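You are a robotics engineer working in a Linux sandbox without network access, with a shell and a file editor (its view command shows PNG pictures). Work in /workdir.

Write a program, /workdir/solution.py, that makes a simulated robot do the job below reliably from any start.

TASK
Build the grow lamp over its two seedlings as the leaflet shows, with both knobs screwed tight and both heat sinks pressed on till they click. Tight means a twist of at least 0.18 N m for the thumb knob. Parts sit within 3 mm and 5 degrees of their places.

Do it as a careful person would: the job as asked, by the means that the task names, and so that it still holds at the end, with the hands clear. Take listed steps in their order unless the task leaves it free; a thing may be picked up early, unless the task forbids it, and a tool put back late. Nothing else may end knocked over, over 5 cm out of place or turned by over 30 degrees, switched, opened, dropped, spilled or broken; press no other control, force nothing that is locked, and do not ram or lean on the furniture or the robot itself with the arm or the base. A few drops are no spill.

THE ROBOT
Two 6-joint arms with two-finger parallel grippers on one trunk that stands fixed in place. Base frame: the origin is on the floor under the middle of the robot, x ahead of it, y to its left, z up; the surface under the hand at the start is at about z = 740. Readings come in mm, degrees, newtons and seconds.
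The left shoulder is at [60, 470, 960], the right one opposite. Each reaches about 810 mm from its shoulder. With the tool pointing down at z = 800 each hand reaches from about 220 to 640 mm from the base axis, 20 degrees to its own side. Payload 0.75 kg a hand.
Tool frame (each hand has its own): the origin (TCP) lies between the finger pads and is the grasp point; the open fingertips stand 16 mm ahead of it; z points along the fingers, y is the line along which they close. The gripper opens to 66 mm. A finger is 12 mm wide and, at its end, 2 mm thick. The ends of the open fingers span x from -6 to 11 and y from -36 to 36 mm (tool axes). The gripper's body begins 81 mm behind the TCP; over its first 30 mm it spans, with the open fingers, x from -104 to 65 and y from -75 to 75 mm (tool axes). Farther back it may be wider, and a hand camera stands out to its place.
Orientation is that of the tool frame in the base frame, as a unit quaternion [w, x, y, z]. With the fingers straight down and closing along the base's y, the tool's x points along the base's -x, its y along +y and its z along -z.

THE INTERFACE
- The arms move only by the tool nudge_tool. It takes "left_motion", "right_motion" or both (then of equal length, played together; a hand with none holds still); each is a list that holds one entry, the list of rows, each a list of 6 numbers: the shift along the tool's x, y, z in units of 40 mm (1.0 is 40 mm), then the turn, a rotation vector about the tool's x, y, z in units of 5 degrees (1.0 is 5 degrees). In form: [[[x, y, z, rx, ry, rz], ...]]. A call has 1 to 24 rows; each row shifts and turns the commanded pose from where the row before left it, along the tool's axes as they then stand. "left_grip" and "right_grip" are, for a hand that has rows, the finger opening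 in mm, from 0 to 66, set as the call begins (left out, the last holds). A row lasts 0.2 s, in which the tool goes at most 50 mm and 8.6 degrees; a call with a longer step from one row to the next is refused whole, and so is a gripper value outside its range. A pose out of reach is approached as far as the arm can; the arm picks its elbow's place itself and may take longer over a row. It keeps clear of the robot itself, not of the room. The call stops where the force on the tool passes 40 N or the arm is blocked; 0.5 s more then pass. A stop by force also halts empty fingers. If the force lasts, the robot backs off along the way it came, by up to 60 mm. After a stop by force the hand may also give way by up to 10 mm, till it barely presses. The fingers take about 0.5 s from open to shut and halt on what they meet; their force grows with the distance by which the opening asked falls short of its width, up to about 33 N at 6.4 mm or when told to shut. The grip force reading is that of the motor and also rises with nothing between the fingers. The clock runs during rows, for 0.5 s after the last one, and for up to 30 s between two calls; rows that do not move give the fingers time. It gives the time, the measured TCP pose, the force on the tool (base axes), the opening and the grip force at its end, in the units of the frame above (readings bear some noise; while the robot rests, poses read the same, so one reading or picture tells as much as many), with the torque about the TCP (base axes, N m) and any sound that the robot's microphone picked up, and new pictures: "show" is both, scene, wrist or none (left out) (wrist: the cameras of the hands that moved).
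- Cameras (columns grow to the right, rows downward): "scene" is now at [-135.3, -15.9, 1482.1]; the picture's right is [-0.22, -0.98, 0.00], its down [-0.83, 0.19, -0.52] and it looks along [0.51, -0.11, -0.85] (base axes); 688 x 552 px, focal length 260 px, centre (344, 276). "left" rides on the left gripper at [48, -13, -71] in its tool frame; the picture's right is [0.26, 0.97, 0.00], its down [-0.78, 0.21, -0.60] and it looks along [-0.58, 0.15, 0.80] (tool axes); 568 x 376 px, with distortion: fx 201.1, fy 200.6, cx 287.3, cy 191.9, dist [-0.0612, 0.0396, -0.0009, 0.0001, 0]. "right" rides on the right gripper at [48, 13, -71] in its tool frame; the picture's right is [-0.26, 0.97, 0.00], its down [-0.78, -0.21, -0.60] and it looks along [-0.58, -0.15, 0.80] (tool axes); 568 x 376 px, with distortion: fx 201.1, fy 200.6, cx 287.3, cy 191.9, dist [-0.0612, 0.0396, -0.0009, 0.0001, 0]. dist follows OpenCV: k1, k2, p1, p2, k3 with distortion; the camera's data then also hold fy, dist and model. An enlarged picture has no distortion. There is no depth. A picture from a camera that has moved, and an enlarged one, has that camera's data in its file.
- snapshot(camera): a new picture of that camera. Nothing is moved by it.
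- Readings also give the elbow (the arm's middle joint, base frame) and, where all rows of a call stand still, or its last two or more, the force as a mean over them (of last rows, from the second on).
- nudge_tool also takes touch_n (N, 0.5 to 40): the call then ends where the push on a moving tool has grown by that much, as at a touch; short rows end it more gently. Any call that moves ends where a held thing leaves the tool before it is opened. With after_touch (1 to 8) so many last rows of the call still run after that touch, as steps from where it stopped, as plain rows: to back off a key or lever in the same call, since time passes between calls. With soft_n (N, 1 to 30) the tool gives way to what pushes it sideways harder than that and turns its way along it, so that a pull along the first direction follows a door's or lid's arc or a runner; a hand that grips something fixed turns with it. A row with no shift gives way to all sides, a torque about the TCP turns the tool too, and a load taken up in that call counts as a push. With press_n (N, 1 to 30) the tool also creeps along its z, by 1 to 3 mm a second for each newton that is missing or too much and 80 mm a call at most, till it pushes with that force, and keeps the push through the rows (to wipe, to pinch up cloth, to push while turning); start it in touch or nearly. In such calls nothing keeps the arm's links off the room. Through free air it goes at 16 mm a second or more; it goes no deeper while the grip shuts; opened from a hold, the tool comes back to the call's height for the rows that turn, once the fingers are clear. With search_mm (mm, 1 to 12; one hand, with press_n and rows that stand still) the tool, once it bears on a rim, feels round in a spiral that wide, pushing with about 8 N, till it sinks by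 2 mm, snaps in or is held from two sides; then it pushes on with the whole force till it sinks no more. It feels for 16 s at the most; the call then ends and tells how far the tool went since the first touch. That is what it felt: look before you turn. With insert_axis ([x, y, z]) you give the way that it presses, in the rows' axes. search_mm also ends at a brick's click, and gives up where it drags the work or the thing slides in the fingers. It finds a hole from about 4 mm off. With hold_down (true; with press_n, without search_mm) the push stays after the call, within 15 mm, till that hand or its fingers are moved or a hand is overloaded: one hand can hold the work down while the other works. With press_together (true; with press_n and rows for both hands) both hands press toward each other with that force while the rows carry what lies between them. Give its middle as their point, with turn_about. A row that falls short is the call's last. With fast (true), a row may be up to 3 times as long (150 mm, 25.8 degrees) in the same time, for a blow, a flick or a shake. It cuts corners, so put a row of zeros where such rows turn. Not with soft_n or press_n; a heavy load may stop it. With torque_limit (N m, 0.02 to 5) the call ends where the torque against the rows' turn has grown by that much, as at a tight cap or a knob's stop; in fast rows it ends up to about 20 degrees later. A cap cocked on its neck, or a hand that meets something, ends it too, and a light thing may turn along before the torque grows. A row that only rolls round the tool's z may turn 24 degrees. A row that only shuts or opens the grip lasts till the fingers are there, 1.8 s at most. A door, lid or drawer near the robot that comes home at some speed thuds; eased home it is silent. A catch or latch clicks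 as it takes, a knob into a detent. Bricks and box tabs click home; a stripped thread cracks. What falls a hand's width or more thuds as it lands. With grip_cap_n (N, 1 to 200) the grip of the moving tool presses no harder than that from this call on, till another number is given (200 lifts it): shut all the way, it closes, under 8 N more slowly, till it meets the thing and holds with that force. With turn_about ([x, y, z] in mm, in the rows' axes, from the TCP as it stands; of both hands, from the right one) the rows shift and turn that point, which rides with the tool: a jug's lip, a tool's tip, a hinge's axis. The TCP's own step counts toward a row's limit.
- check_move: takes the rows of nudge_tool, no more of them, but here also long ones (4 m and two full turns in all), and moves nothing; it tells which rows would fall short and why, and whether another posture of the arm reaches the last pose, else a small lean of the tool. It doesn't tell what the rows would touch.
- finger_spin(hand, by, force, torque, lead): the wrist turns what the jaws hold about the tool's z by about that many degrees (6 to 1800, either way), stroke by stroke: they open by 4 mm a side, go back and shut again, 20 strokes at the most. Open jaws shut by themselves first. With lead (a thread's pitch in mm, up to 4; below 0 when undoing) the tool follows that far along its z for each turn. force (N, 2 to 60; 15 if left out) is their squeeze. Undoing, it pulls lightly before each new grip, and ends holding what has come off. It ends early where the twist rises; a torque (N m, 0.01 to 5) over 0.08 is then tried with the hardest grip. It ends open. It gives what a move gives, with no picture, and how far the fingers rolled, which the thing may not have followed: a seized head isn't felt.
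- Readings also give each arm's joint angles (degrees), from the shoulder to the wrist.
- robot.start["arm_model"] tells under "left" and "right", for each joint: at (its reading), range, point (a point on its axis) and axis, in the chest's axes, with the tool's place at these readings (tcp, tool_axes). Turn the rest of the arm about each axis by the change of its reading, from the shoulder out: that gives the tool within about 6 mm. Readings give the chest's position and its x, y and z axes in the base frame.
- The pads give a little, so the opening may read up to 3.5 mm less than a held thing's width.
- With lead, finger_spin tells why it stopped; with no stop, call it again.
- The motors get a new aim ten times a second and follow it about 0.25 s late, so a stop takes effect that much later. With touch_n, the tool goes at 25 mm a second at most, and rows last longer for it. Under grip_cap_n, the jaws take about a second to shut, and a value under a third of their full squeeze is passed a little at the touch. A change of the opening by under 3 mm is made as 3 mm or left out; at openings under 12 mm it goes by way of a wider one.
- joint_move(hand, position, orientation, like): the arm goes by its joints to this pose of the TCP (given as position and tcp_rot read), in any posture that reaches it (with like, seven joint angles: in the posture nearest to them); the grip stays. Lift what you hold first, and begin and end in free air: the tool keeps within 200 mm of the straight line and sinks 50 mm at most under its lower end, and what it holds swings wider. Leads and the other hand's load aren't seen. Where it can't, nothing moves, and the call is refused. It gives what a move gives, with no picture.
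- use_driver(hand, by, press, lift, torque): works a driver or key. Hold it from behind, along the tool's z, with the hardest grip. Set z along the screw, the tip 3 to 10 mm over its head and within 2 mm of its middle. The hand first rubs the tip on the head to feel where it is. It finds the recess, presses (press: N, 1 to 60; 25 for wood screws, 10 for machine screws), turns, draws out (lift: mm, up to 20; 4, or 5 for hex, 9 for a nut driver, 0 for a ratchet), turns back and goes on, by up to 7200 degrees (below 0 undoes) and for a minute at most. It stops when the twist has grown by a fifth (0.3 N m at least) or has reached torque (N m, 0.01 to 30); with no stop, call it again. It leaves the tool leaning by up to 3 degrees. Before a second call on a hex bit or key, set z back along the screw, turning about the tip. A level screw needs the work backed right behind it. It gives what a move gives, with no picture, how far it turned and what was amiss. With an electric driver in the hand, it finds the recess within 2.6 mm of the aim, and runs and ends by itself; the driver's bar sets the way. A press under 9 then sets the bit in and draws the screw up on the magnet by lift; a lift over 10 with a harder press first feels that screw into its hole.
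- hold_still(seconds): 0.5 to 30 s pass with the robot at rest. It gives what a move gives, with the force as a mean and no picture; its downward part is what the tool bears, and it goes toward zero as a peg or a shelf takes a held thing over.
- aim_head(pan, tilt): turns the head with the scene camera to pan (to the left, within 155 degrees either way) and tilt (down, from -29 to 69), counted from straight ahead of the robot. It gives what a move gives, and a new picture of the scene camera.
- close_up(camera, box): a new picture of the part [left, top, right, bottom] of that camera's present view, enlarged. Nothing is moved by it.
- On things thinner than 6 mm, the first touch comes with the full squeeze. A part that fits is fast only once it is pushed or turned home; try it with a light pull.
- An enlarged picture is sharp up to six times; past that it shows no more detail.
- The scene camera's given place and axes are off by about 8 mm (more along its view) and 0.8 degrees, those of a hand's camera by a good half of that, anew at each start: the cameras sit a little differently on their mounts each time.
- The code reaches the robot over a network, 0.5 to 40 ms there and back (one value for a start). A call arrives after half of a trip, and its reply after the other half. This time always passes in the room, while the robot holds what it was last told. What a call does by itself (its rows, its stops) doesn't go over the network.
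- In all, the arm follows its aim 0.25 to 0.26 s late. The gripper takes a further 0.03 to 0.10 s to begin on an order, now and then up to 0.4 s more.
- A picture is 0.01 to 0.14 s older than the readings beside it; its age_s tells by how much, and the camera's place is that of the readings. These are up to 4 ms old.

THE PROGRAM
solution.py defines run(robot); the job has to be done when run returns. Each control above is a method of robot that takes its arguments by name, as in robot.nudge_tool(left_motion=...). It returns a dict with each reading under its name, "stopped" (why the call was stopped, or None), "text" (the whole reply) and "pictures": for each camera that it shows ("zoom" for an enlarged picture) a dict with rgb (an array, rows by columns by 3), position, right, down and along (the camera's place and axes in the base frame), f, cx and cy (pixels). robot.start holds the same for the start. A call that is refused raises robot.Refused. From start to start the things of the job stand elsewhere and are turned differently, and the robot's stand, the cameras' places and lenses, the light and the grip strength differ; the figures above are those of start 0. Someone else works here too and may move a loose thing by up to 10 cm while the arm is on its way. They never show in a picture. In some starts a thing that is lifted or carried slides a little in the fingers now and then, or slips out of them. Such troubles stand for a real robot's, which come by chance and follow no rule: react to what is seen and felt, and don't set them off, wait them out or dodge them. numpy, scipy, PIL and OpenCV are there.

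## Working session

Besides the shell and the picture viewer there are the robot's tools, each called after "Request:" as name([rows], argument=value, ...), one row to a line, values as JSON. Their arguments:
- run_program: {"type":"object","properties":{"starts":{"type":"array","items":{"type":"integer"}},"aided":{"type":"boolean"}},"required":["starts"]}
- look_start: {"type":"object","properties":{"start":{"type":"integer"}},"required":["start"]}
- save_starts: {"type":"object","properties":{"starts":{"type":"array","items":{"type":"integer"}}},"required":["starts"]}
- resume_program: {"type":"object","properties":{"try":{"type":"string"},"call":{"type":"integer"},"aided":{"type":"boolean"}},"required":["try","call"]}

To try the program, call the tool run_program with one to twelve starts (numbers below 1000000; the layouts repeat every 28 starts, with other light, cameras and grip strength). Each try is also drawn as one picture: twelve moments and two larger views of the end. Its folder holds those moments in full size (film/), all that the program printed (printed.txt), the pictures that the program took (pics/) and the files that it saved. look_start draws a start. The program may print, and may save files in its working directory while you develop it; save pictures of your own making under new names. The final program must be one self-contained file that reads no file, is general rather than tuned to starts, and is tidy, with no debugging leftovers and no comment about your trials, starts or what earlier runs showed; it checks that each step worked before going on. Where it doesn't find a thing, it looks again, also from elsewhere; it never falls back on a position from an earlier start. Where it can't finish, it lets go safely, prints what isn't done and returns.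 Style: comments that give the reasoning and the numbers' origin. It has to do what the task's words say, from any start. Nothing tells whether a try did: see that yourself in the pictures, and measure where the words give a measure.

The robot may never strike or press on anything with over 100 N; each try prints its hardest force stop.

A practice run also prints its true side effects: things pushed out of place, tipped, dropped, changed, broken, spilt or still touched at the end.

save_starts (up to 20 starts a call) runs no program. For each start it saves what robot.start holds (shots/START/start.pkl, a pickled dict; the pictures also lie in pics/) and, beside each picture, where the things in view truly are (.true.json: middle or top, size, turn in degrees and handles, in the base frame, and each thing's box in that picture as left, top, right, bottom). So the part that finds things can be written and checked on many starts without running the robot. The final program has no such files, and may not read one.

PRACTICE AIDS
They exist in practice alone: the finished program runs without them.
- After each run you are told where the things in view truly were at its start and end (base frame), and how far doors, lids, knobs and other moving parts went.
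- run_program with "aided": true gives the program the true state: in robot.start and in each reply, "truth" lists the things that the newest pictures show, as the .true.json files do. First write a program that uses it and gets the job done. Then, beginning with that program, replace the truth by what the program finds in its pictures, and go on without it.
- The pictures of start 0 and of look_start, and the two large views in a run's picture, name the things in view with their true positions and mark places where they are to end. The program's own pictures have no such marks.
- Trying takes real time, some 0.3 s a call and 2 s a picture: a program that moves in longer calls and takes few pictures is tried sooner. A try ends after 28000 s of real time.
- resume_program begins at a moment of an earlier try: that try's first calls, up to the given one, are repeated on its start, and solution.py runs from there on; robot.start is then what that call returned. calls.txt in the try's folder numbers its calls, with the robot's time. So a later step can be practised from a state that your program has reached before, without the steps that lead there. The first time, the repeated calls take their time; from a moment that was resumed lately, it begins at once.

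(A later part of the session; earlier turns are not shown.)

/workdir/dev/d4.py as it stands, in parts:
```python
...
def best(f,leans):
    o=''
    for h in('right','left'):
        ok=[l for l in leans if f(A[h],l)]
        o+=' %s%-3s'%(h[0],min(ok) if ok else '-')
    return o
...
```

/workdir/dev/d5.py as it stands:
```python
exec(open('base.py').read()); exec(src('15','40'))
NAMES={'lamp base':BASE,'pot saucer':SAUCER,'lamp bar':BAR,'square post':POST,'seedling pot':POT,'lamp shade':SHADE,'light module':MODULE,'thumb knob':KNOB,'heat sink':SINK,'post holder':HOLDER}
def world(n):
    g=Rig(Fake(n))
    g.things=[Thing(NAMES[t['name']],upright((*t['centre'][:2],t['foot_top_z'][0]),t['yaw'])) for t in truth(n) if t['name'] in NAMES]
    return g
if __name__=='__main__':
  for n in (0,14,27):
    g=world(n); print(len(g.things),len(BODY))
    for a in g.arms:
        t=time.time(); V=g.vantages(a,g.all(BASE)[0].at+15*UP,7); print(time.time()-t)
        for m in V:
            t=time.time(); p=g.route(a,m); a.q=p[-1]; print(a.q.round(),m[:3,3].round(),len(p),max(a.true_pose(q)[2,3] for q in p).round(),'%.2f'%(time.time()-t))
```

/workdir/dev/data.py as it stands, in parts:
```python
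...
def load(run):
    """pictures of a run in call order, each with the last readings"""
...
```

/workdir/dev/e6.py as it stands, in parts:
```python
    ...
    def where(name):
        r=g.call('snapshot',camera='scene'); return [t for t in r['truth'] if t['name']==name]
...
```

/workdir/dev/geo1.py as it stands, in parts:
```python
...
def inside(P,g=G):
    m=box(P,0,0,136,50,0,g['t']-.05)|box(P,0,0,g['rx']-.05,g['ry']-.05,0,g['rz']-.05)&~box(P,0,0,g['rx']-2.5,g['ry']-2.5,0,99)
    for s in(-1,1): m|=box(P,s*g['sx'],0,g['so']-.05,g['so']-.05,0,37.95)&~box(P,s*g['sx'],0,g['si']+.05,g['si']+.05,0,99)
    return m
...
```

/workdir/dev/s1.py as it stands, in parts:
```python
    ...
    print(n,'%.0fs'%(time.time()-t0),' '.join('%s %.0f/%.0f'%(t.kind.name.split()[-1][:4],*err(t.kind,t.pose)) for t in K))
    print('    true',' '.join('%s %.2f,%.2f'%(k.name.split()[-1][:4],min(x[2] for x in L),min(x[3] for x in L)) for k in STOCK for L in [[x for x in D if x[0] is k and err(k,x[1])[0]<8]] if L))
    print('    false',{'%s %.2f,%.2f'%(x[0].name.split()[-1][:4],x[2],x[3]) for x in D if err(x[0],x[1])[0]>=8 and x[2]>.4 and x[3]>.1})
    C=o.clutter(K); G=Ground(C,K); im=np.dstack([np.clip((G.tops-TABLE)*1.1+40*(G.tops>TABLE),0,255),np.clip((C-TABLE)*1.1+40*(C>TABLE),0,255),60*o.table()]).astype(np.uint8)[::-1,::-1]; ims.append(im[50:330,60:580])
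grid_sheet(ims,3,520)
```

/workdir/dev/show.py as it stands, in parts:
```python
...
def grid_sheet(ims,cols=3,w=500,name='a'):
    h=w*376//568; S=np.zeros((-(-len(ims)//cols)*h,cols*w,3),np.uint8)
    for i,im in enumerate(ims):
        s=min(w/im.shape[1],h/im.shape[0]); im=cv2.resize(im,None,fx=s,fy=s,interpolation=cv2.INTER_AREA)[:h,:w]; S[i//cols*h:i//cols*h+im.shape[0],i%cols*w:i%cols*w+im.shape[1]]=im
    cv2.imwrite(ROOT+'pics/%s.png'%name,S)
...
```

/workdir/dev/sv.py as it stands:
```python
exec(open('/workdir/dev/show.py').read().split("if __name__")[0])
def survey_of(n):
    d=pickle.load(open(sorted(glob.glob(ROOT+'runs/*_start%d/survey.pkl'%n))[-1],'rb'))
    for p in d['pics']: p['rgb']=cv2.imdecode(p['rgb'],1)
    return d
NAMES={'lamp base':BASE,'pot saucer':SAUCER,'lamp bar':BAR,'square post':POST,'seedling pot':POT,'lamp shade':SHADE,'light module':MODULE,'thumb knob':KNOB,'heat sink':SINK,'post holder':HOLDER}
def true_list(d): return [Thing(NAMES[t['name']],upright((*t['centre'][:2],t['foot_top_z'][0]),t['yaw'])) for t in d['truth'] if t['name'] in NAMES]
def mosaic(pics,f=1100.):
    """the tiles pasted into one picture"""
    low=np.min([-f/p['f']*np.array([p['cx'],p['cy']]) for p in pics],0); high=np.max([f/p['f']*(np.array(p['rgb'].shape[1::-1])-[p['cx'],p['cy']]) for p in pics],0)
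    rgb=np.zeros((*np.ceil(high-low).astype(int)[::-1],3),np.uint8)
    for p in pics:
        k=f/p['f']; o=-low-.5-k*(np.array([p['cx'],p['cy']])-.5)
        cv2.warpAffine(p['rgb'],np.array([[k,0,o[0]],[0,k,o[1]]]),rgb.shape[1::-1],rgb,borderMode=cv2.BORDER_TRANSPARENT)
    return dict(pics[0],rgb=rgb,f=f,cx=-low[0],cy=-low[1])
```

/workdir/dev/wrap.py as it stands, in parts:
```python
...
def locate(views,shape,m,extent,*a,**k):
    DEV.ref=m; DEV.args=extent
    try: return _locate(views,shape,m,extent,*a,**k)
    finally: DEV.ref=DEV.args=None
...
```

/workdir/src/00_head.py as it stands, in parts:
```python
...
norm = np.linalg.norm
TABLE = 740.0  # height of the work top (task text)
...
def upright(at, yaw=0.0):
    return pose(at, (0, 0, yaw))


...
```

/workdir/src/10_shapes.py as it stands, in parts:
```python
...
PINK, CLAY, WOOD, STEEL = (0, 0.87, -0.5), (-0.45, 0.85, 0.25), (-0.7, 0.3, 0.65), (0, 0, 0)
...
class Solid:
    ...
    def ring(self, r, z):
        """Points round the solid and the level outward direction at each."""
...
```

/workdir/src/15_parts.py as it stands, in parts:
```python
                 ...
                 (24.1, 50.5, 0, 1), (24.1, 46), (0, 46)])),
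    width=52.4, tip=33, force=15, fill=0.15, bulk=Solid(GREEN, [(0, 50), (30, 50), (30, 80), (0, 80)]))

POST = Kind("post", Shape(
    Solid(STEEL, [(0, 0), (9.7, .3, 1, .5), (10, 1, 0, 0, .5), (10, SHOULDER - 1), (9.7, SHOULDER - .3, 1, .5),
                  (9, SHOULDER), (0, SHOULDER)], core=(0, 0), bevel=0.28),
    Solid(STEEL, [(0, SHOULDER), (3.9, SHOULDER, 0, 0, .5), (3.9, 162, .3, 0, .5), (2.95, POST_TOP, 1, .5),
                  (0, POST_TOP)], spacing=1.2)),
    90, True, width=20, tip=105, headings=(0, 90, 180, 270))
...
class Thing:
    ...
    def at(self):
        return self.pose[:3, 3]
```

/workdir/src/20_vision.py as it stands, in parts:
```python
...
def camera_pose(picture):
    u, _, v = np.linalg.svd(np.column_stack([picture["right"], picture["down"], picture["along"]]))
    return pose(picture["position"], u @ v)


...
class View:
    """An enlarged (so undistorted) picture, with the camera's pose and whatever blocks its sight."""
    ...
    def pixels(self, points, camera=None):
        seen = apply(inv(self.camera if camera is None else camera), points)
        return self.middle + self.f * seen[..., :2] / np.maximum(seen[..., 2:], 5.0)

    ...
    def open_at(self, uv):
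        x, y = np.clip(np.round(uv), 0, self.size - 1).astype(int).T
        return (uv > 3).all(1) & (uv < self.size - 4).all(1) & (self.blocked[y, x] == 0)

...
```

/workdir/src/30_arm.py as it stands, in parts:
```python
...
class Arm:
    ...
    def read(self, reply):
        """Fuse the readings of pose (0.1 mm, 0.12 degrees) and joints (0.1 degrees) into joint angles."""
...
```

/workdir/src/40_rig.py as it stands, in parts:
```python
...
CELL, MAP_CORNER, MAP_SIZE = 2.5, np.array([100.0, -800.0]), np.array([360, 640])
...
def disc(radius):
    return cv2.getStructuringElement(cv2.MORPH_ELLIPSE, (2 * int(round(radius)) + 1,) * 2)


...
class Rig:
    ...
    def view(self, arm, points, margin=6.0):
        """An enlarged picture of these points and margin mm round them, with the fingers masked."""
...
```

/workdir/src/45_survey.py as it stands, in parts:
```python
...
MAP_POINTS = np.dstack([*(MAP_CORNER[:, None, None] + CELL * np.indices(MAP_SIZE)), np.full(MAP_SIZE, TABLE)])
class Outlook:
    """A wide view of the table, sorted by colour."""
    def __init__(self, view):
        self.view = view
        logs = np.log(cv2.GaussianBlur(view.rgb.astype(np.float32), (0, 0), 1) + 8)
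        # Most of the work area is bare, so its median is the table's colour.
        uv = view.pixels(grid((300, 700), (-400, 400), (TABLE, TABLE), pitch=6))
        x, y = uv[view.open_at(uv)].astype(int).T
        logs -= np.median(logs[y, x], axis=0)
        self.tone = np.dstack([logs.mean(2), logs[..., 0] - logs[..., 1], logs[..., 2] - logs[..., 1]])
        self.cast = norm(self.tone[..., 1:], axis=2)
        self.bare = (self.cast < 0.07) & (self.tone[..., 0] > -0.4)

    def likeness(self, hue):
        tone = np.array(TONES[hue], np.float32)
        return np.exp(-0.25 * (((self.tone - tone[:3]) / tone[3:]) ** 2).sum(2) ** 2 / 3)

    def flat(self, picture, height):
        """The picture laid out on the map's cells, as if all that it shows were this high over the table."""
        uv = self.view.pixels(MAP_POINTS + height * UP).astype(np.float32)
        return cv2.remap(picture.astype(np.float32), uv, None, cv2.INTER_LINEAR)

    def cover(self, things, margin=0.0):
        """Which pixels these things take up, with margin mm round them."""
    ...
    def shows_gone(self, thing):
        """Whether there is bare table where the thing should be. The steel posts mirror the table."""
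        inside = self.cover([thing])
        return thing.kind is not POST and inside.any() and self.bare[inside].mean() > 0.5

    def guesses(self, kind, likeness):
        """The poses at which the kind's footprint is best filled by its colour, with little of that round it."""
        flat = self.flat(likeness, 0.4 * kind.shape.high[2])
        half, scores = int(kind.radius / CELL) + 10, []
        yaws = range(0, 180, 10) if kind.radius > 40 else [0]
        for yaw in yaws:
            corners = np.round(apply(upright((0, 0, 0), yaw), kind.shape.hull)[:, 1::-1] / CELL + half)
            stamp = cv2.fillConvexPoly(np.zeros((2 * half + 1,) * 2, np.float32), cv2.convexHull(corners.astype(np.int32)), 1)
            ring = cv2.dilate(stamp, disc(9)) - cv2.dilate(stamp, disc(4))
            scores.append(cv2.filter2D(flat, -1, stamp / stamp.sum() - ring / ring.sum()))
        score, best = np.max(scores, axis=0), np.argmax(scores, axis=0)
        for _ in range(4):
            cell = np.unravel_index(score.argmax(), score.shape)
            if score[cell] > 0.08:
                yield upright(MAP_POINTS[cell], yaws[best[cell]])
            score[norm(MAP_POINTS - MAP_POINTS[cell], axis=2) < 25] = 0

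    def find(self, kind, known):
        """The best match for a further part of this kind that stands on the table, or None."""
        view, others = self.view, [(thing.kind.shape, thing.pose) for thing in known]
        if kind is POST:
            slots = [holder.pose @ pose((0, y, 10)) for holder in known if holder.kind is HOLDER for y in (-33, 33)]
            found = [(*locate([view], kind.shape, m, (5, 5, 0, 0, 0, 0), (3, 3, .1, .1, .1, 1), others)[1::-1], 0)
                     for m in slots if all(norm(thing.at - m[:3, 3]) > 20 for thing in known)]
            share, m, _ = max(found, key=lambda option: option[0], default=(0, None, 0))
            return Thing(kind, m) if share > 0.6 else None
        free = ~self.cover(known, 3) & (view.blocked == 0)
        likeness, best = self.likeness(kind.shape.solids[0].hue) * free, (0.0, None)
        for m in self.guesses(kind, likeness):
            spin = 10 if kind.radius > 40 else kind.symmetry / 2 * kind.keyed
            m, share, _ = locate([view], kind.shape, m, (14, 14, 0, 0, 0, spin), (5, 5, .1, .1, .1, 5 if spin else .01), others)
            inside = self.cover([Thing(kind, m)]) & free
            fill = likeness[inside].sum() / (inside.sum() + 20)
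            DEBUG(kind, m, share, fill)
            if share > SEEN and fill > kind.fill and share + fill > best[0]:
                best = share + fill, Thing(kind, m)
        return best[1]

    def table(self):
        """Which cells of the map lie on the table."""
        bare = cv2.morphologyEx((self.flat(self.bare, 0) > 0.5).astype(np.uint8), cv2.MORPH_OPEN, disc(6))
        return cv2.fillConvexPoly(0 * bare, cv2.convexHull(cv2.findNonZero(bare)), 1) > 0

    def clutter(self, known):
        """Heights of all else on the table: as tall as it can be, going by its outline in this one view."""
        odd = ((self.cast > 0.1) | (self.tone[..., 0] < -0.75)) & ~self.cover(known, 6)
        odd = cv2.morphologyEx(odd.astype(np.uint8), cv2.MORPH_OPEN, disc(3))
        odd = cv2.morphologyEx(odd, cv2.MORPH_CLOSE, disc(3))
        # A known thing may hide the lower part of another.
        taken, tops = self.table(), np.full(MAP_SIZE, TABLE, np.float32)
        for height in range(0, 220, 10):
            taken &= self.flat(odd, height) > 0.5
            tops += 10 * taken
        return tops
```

View /workdir/pics/a.png

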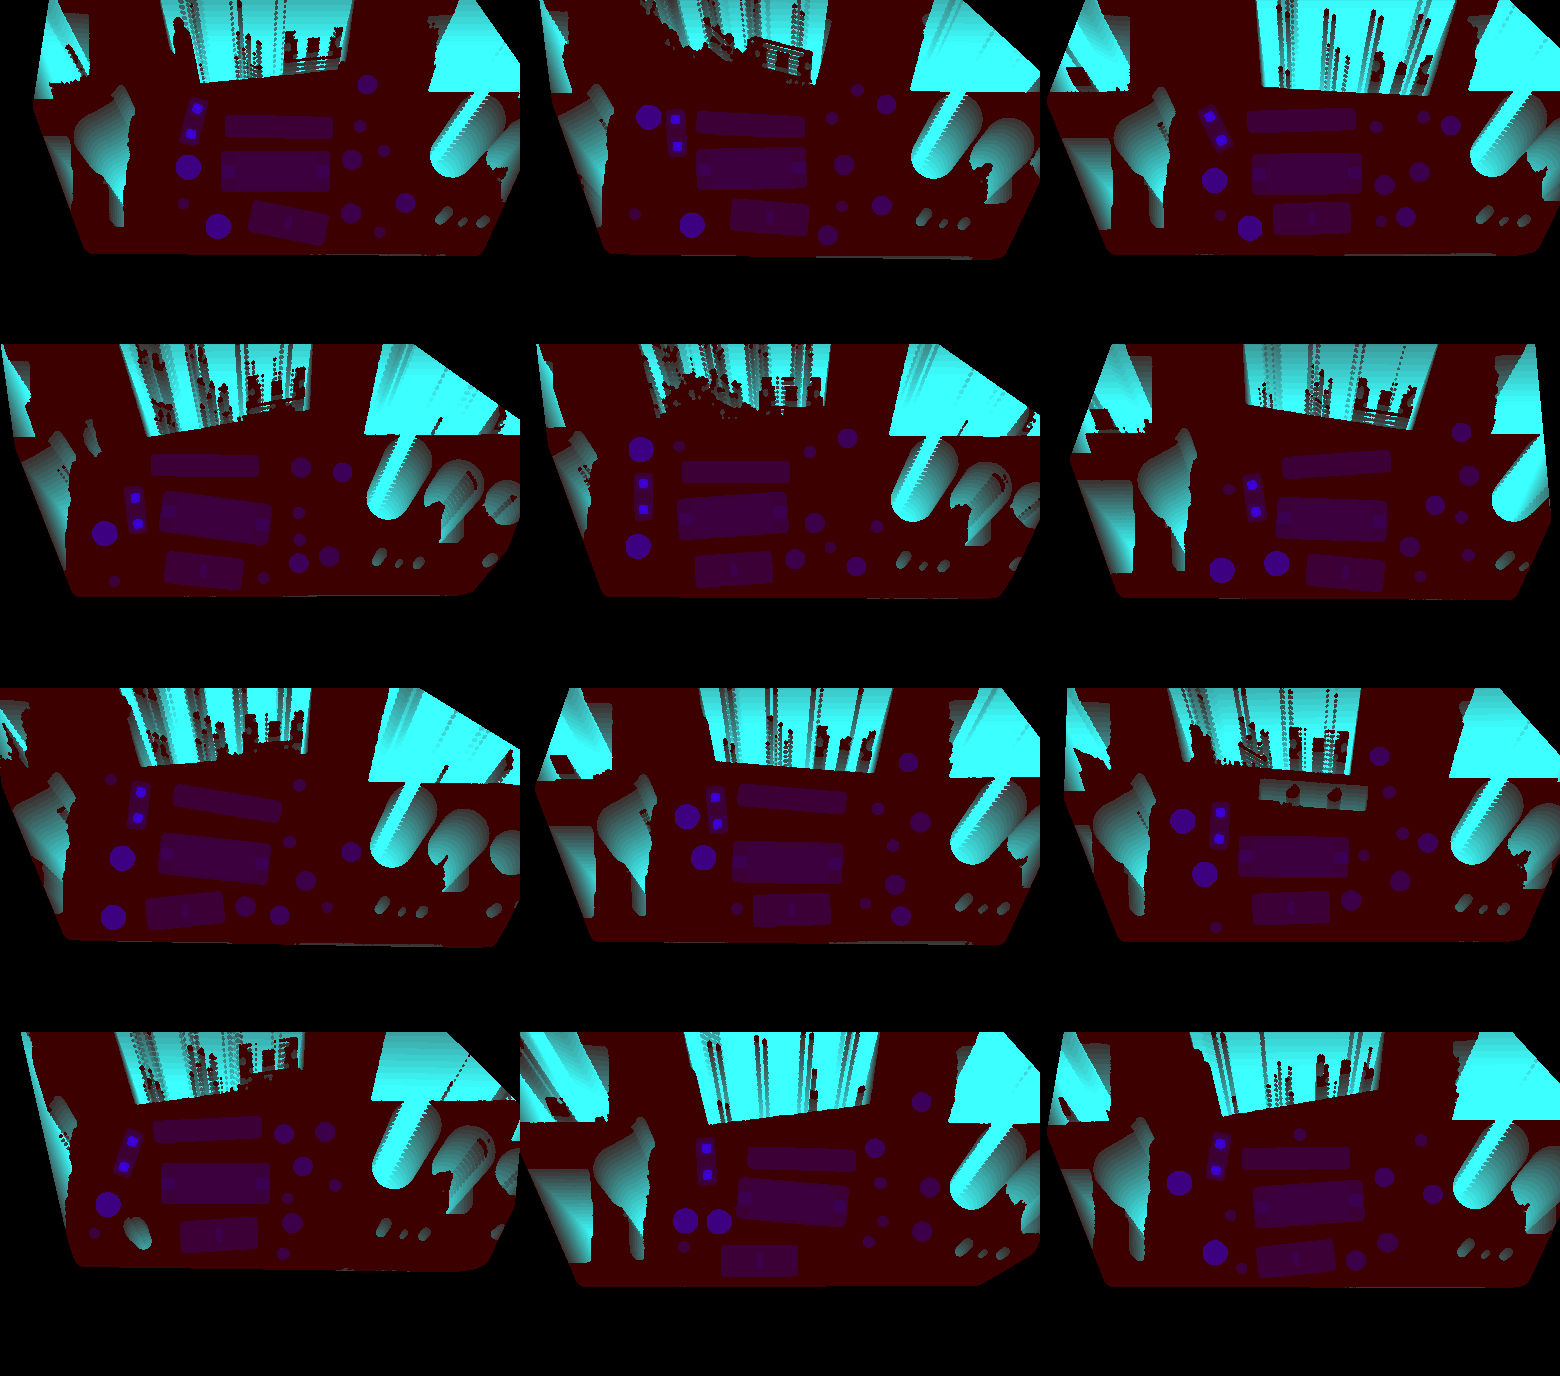

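```bash
cd /workdir/dev; python3 - <<'E'
exec(open('sv.py').read()); exec(src('40','45'))
ims=[]
for n in (113,116,121):
    d=survey_of(n); p=mosaic(d['pics'][1:7],d['pics'][0]['f']*4); v=View(p,camera_pose(p)); o=Outlook(v)
    t=cv2.GaussianBlur(o.tone,(0,0),1.5); c=norm(t[...,1:],axis=2)
    im=np.dstack([255*(c>.035),255*(c>.05),255*(c>.08)]).astype(np.uint8); im[...,0]=np.where(c>.035,255,np.clip(-t[...,0]*200,0,150))
    ims+= [im, cv2.cvtColor((255*np.maximum(o.likeness(CLAY),.5*o.likeness(WOOD))).astype(np.uint8),cv2.COLOR_GRAY2BGR)]
grid_sheet(ims,2,720)
E
```

```text
(no output)
```

View /workdir/pics/a.png

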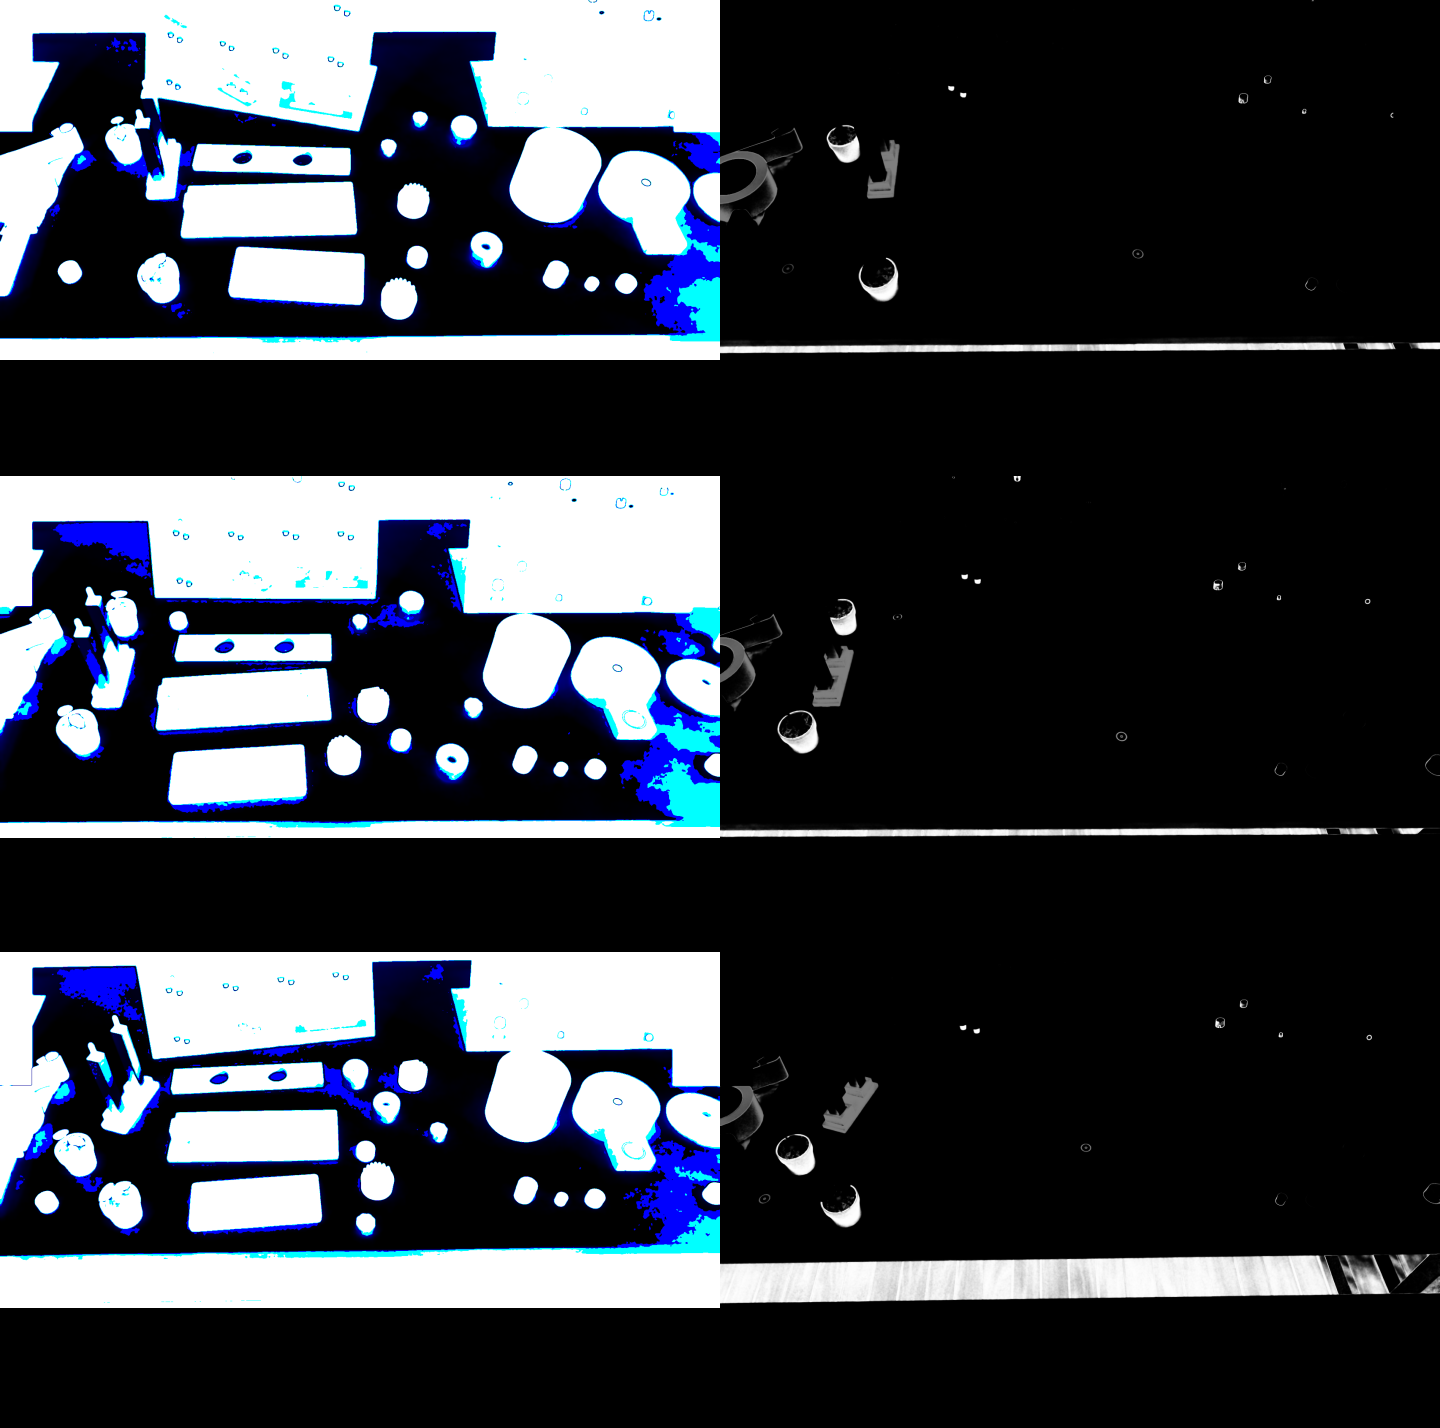

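```bash
cd /workdir; python3 - <<'E'
s=open('src/45_survey.py').read()
s=s.replace("""        self.cast = norm(self.tone[..., 1:], axis=2)
        self.bare = (self.cast < 0.07) & (self.tone[..., 0] > -0.4)
""","""        # Shadows darken the table but hardly tint it.
        self.bare = (norm(self.tone[..., 1:], axis=2) < 0.07) & (self.tone[..., 0] > -0.7)
        lit = self.flat(self.bare & (self.tone[..., 0] > -0.4), 0) > 0.5
        lit = cv2.morphologyEx(lit.astype(np.uint8), cv2.MORPH_OPEN, disc(6))
        self.table = cv2.fillConvexPoly(0 * lit, cv2.convexHull(cv2.findNonZero(lit)), 1) > 0 if lit.any() else lit > 0
""")
s=s.replace("""        inside = self.cover([thing])
        return thing.kind is not POST and inside.any() and self.bare[inside].mean() > 0.5
""","""        if thing.kind is POST or not self.view.open_at(self.view.pixels(thing.at[None]))[0]:
            return False
        return self.bare[self.cover([thing])].mean() > 0.6
""")
s=s.replace("stamp / stamp.sum() - ring / ring.sum()","stamp / stamp.sum() - 0.7 * ring / ring.sum()")
s=s.replace("""        score, best = np.max(scores, axis=0), np.argmax(scores, axis=0)
        for _ in range(4):
            cell = np.unravel_index(score.argmax(), score.shape)
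            if score[cell] > 0.08:
                yield upright(MAP_POINTS[cell], yaws[best[cell]])
            score[norm(MAP_POINTS - MAP_POINTS[cell], axis=2) < 25] = 0
""","""        score, best = np.max(scores, axis=0) * self.table, np.argmax(scores, axis=0)
        least = max(0.06, 0.3 * score.max())
        for _ in range(6):
            cell = np.unravel_index(score.argmax(), score.shape)
            if score[cell] > least:
                yield upright(MAP_POINTS[cell], yaws[best[cell]])
            score[norm(MAP_POINTS - MAP_POINTS[cell], axis=2) < 10 + 0.7 * kind.radius] = 0
""")
s=s.replace("""            m, share, _ = locate([view], kind.shape, m, (14, 14, 0, 0, 0, spin), (5, 5, .1, .1, .1, 5 if spin else .01), others)
""","""            reach = 10 + 0.15 * kind.height
            m, share, _ = locate([view], kind.shape, m, (reach, reach, 0, 0, 0, spin),
                                 (5, 5, .1, .1, .1, 5 if spin else .01), others)
""")
a=s.index("    def table(self):")
s=s[:a]+'''    def clutter(self, known):
        """Heights of all else on the table: as tall as it can be, going by its outline in this one view."""
        odd = cv2.morphologyEx((~self.bare & ~self.cover(known, 6)).astype(np.uint8), cv2.MORPH_OPEN, disc(4))
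        odd = cv2.morphologyEx(odd, cv2.MORPH_CLOSE, disc(4))
        taken, tops = self.table.copy(), np.full(MAP_SIZE, TABLE, np.float32)
        for height in range(0, 220, 10):
            taken &= self.flat(odd, height) > 0.5
            tops += 10 * taken
        return cv2.morphologyEx(tops, cv2.MORPH_CLOSE, disc(5))
'''
s=s.replace("fill=0.15","fill=0.12")
open('src/45_survey.py','w').write(s)
s=open('src/15_parts.py').read().replace("fill=0.15","fill=0.12"); open('src/15_parts.py','w').write(s)
s=open('dev/s1.py').read().replace("o.table()","o.table").replace("min(x[2] for x in L),min(x[3] for x in L)","max(x[2] for x in L),max(x[3] for x in L)").replace("x[2]>.4 and x[3]>.1","x[2]>.45 and x[3]>x[0].fill")
open('dev/s1.py','w').write(s)
E
cd dev; (python3 s1.py 112 113 114 115 116 117 > /tmp/o1 &  python3 s1.py 118 119 120 121 122 123 > /tmp/o2; wait); cat /tmp/o1 /tmp/o2 | grep -v true; cat d6.py; python3 - <<'E'
import json
for n in (14,20,27):
    T=json.load(open('../shots/%d/pics/000_scene.true.json'%n))['things']
    print(n,[(t['name'].split()[-1],*map(int,t['centre'][:2]),int(t['yaw'])) for t in T])
E
```

```text
112 24s base 0/0 sauc 1/0 bar 1/0 hold -1/0 post 2/0 post 1/0 pot 1/0 pot 1/0 sink 1/0 sink 1/0 modu 0/0 modu 1/0 shad 1/0 shad 1/0 knob 0/0 knob 1/0
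    false {'base 0.47,0.85', 'sink 0.47,0.71'}
113 22s base 2/0 sauc 3/1 bar 2/0 hold -1/0 post 4/1 post 5/1 pot 4/0 pot 5/0 sink 2/1 sink 4/0 modu 5/0 modu 2/0 shad 2/0 shad 4/0 knob 1/0 knob 3/0
    false set()
114 21s base 0/0 sauc 0/0 bar 2/0 hold -1/0 post 1/0 post 2/0 pot 3/0 pot 2/0 sink 1/0 sink 1/0 modu 2/0 modu 1/0 shad 1/0 shad 1/0 knob 1/0 knob 1/0
    false set()
115 22s base 4/0 sauc 3/1 bar 4/0 hold -1/0 post 3/1 post 4/1 pot 5/0 pot 2/0 sink 7/0 sink 7/0 modu 3/0 modu 6/0 shad 9/0 shad 7/0 knob 7/0 knob 7/0
    false {'shad 0.88,0.77', 'sink 0.46,0.64'}
116 21s base 0/0 sauc 2/0 bar 2/0 hold -1/0 post 1/0 post 2/0 pot 1/0 pot 2/0 sink 0/0 sink 0/0 modu 3/0 modu 0/0 shad 2/0 shad 1/0 knob 3/0 knob 1/0
    false set()
117 24s base 0/0 sauc 1/0 bar 2/0 hold -1/0 post 3/0 post 2/0 pot 2/0 pot 2/0 sink 1/0 sink 3/0 modu 3/0 modu 2/0 shad 6/0 shad 2/0 knob 2/0 knob 2/0
    false set()
118 20s base 0/0 sauc 2/1 bar 1/0 hold -1/0 post 3/1 post 2/1 pot 2/0 pot 3/0 sink 3/0 sink 1/0 modu 3/0 modu 3/0 shad 2/0 shad 4/0 knob 2/0 knob 3/0
    false {'shad 0.46,0.76'}
119 22s base 0/0 sauc 1/0 bar 1/0 hold -1/0 post 3/1 post 4/1 pot 4/0 pot 2/0 sink 3/0 sink 2/0 modu 2/0 modu 2/0 shad 3/0 shad 2/0 knob 2/0 knob 3/0
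    false set()
120 24s base 0/0 sauc 1/0 bar 1/0 hold -1/0 post 1/0 post 1/0 pot 2/0 pot 3/0 sink 1/0 sink 0/1 modu 1/0 modu 1/0 shad 1/0 shad 3/0 knob 2/0 knob 2/0
    false set()
121 22s base 0/0 sauc 1/0 bar 2/0 hold -1/0 post 2/0 post 1/0 pot 4/0 pot 1/0 sink 2/0 sink 4/1 modu 2/0 modu 0/0 shad 3/0 shad 1/0 knob 2/0 knob 2/0
    false {'base 0.55,0.81'}
122 20s base 0/0 sauc 1/0 bar 1/0 hold -1/0 post 1/1 post 1/1 pot 3/0 pot 1/0 sink 1/0 sink 1/1 modu 1/0 modu 1/0 shad 1/0 shad 3/0 knob 1/0 knob 0/0
    false {'base 0.47,0.69'}
123 22s base 0/0 sauc 2/0 bar 3/0 hold -1/0 post 2/1 post 2/1 pot 4/0 pot 1/0 sink 3/0 sink 3/0 modu 1/0 modu 3/0 shad 5/0 shad 5/0 knob 5/0 knob 8/0
    false {'bar 0.49,0.88', 'knob 0.85,0.81'}
exec(open('d5.py').read().split("if __name__")[0]); exec(src('50')); Rig=Handler
def fake_clutter(g):
    B=g.all(BASE)[0]; X,Y=np.meshgrid(*[MAP_CORNER[i]+CELL*np.arange(MAP_SIZE[i]) for i in(0,1)],indexing='ij')
    g.clutter[np.hypot(X-B.at[0]-40,Y-B.at[1]+450)<60]=840
    g.table_edge=np.maximum(X-(B.at[0]-175),0)
for n in map(int,sys.argv[1:]):
    g=world(n); fake_clutter(g); B=g.all(BASE)[0]; o='%2d '%n; t0=time.time()
    def do(kind,place):
        global o
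        T=[t for t in g.all(kind) if not t.fitted]
        if not T: o+=' NONE'; return Thing(kind,place.pose)
        (c,a,g1,p,g2),t=min(((g.plan(t,place),t) for t in T),key=lambda x:x[0][0])
        if c==np.inf: o+=' %s:XXX'%kind.name[:3]
        else:
            o+=' %s:%s%d'%(kind.name[:3],a.name[0],g1[1])+('@%d'%g1[2] if g1[2] else '')
            if p is not place:
                t.pose=p.pose@upright((0,0,0),g2[0]-g1[0]); c,a,g1,p,g2=g.plan(t,place); o+='>%s%d'%(a.name[0],g1[1])+('' if p is place else '!')
            if kind is KNOB: o+='/%d'%g.strokes(a,place.pose,g.grips(a,kind,place.pose,g.ground(t),30))[g2]
        t.pose=place.pose; t.fitted=True; return t
    S=do(SAUCER,Place(B,(0,0,PLATE),6))
    for s in(1,-1): do(POT,Place(S,(s*HOLE,0,2.5),10))
    P=[do(POST,Place(B,(s*STUD,0,PLATE),23.5)) for s in(1,-1)]
    R=do(BAR,Studs(P))
    for s in(1,-1): do(KNOB,Place(R,(s*STUD,0,14),10))
    H=[do(SHADE,Place(R,(s*HOLE,0,-12),26)) for s in(1,-1)]
    for h in H: do(MODULE,Place(h,(0,0,36),8))
    for h in H: do(SINK,Place(h,(0,0,37),17))
    print(o,'%.0fs'%(time.time()-t0),flush=True)
14 [('base', 500, 124, -89), ('saucer', 371, 110, -82), ('bar', 620, 98, -102), ('post', 527, 312, -91), ('pot', 611, 384, -88), ('shade', 622, -97, -119), ('module', 327, 351, -74), ('post', 593, 311, -91), ('pot', 347, 280, -49), ('shade', 489, -210, 117), ('module', 367, -28, 96), ('knob', 552, -91, -176), ('sink', 429, -60, -9), ('knob', 623, -163, -114), ('sink', 351, -158, -65), ('holder', 560, 311, -91)]
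20 [('base', 495, 10, -90), ('saucer', 353, 9, -86), ('bar', 616, 70, -92), ('post', 538, 266, -83), ('pot', 450, 234, -81), ('shade', 656, -245, 137), ('module', 357, 247, 84), ('post', 604, 273, -83), ('pot', 693, 284, 0), ('shade', 575, -185, -74), ('module', 358, -132, -36), ('knob', 490, -206, -15), ('sink', 450, -271, 160), ('knob', 520, -332, 22), ('sink', 362, -235, 176), ('cartridge', 375, -402, 90)]
27 [('base', 555, -54, -91), ('saucer', 407, -51, -87), ('bar', 682, -117, -80), ('post', 621, 203, -99), ('pot', 428, 153, -32), ('shade', 737, -307, 140), ('module', 455, 242, 37), ('post', 686, 192, -99), ('pot', 524, 147, 170), ('shade', 620, -307, -170), ('module', 526, -277, 179), ('knob', 501, -222, -177), ('sink', 441, -204, 101), ('knob', 478, -363, -85), ('sink', 413, -307, -141), ('ring', 415, -555, 90)]
```

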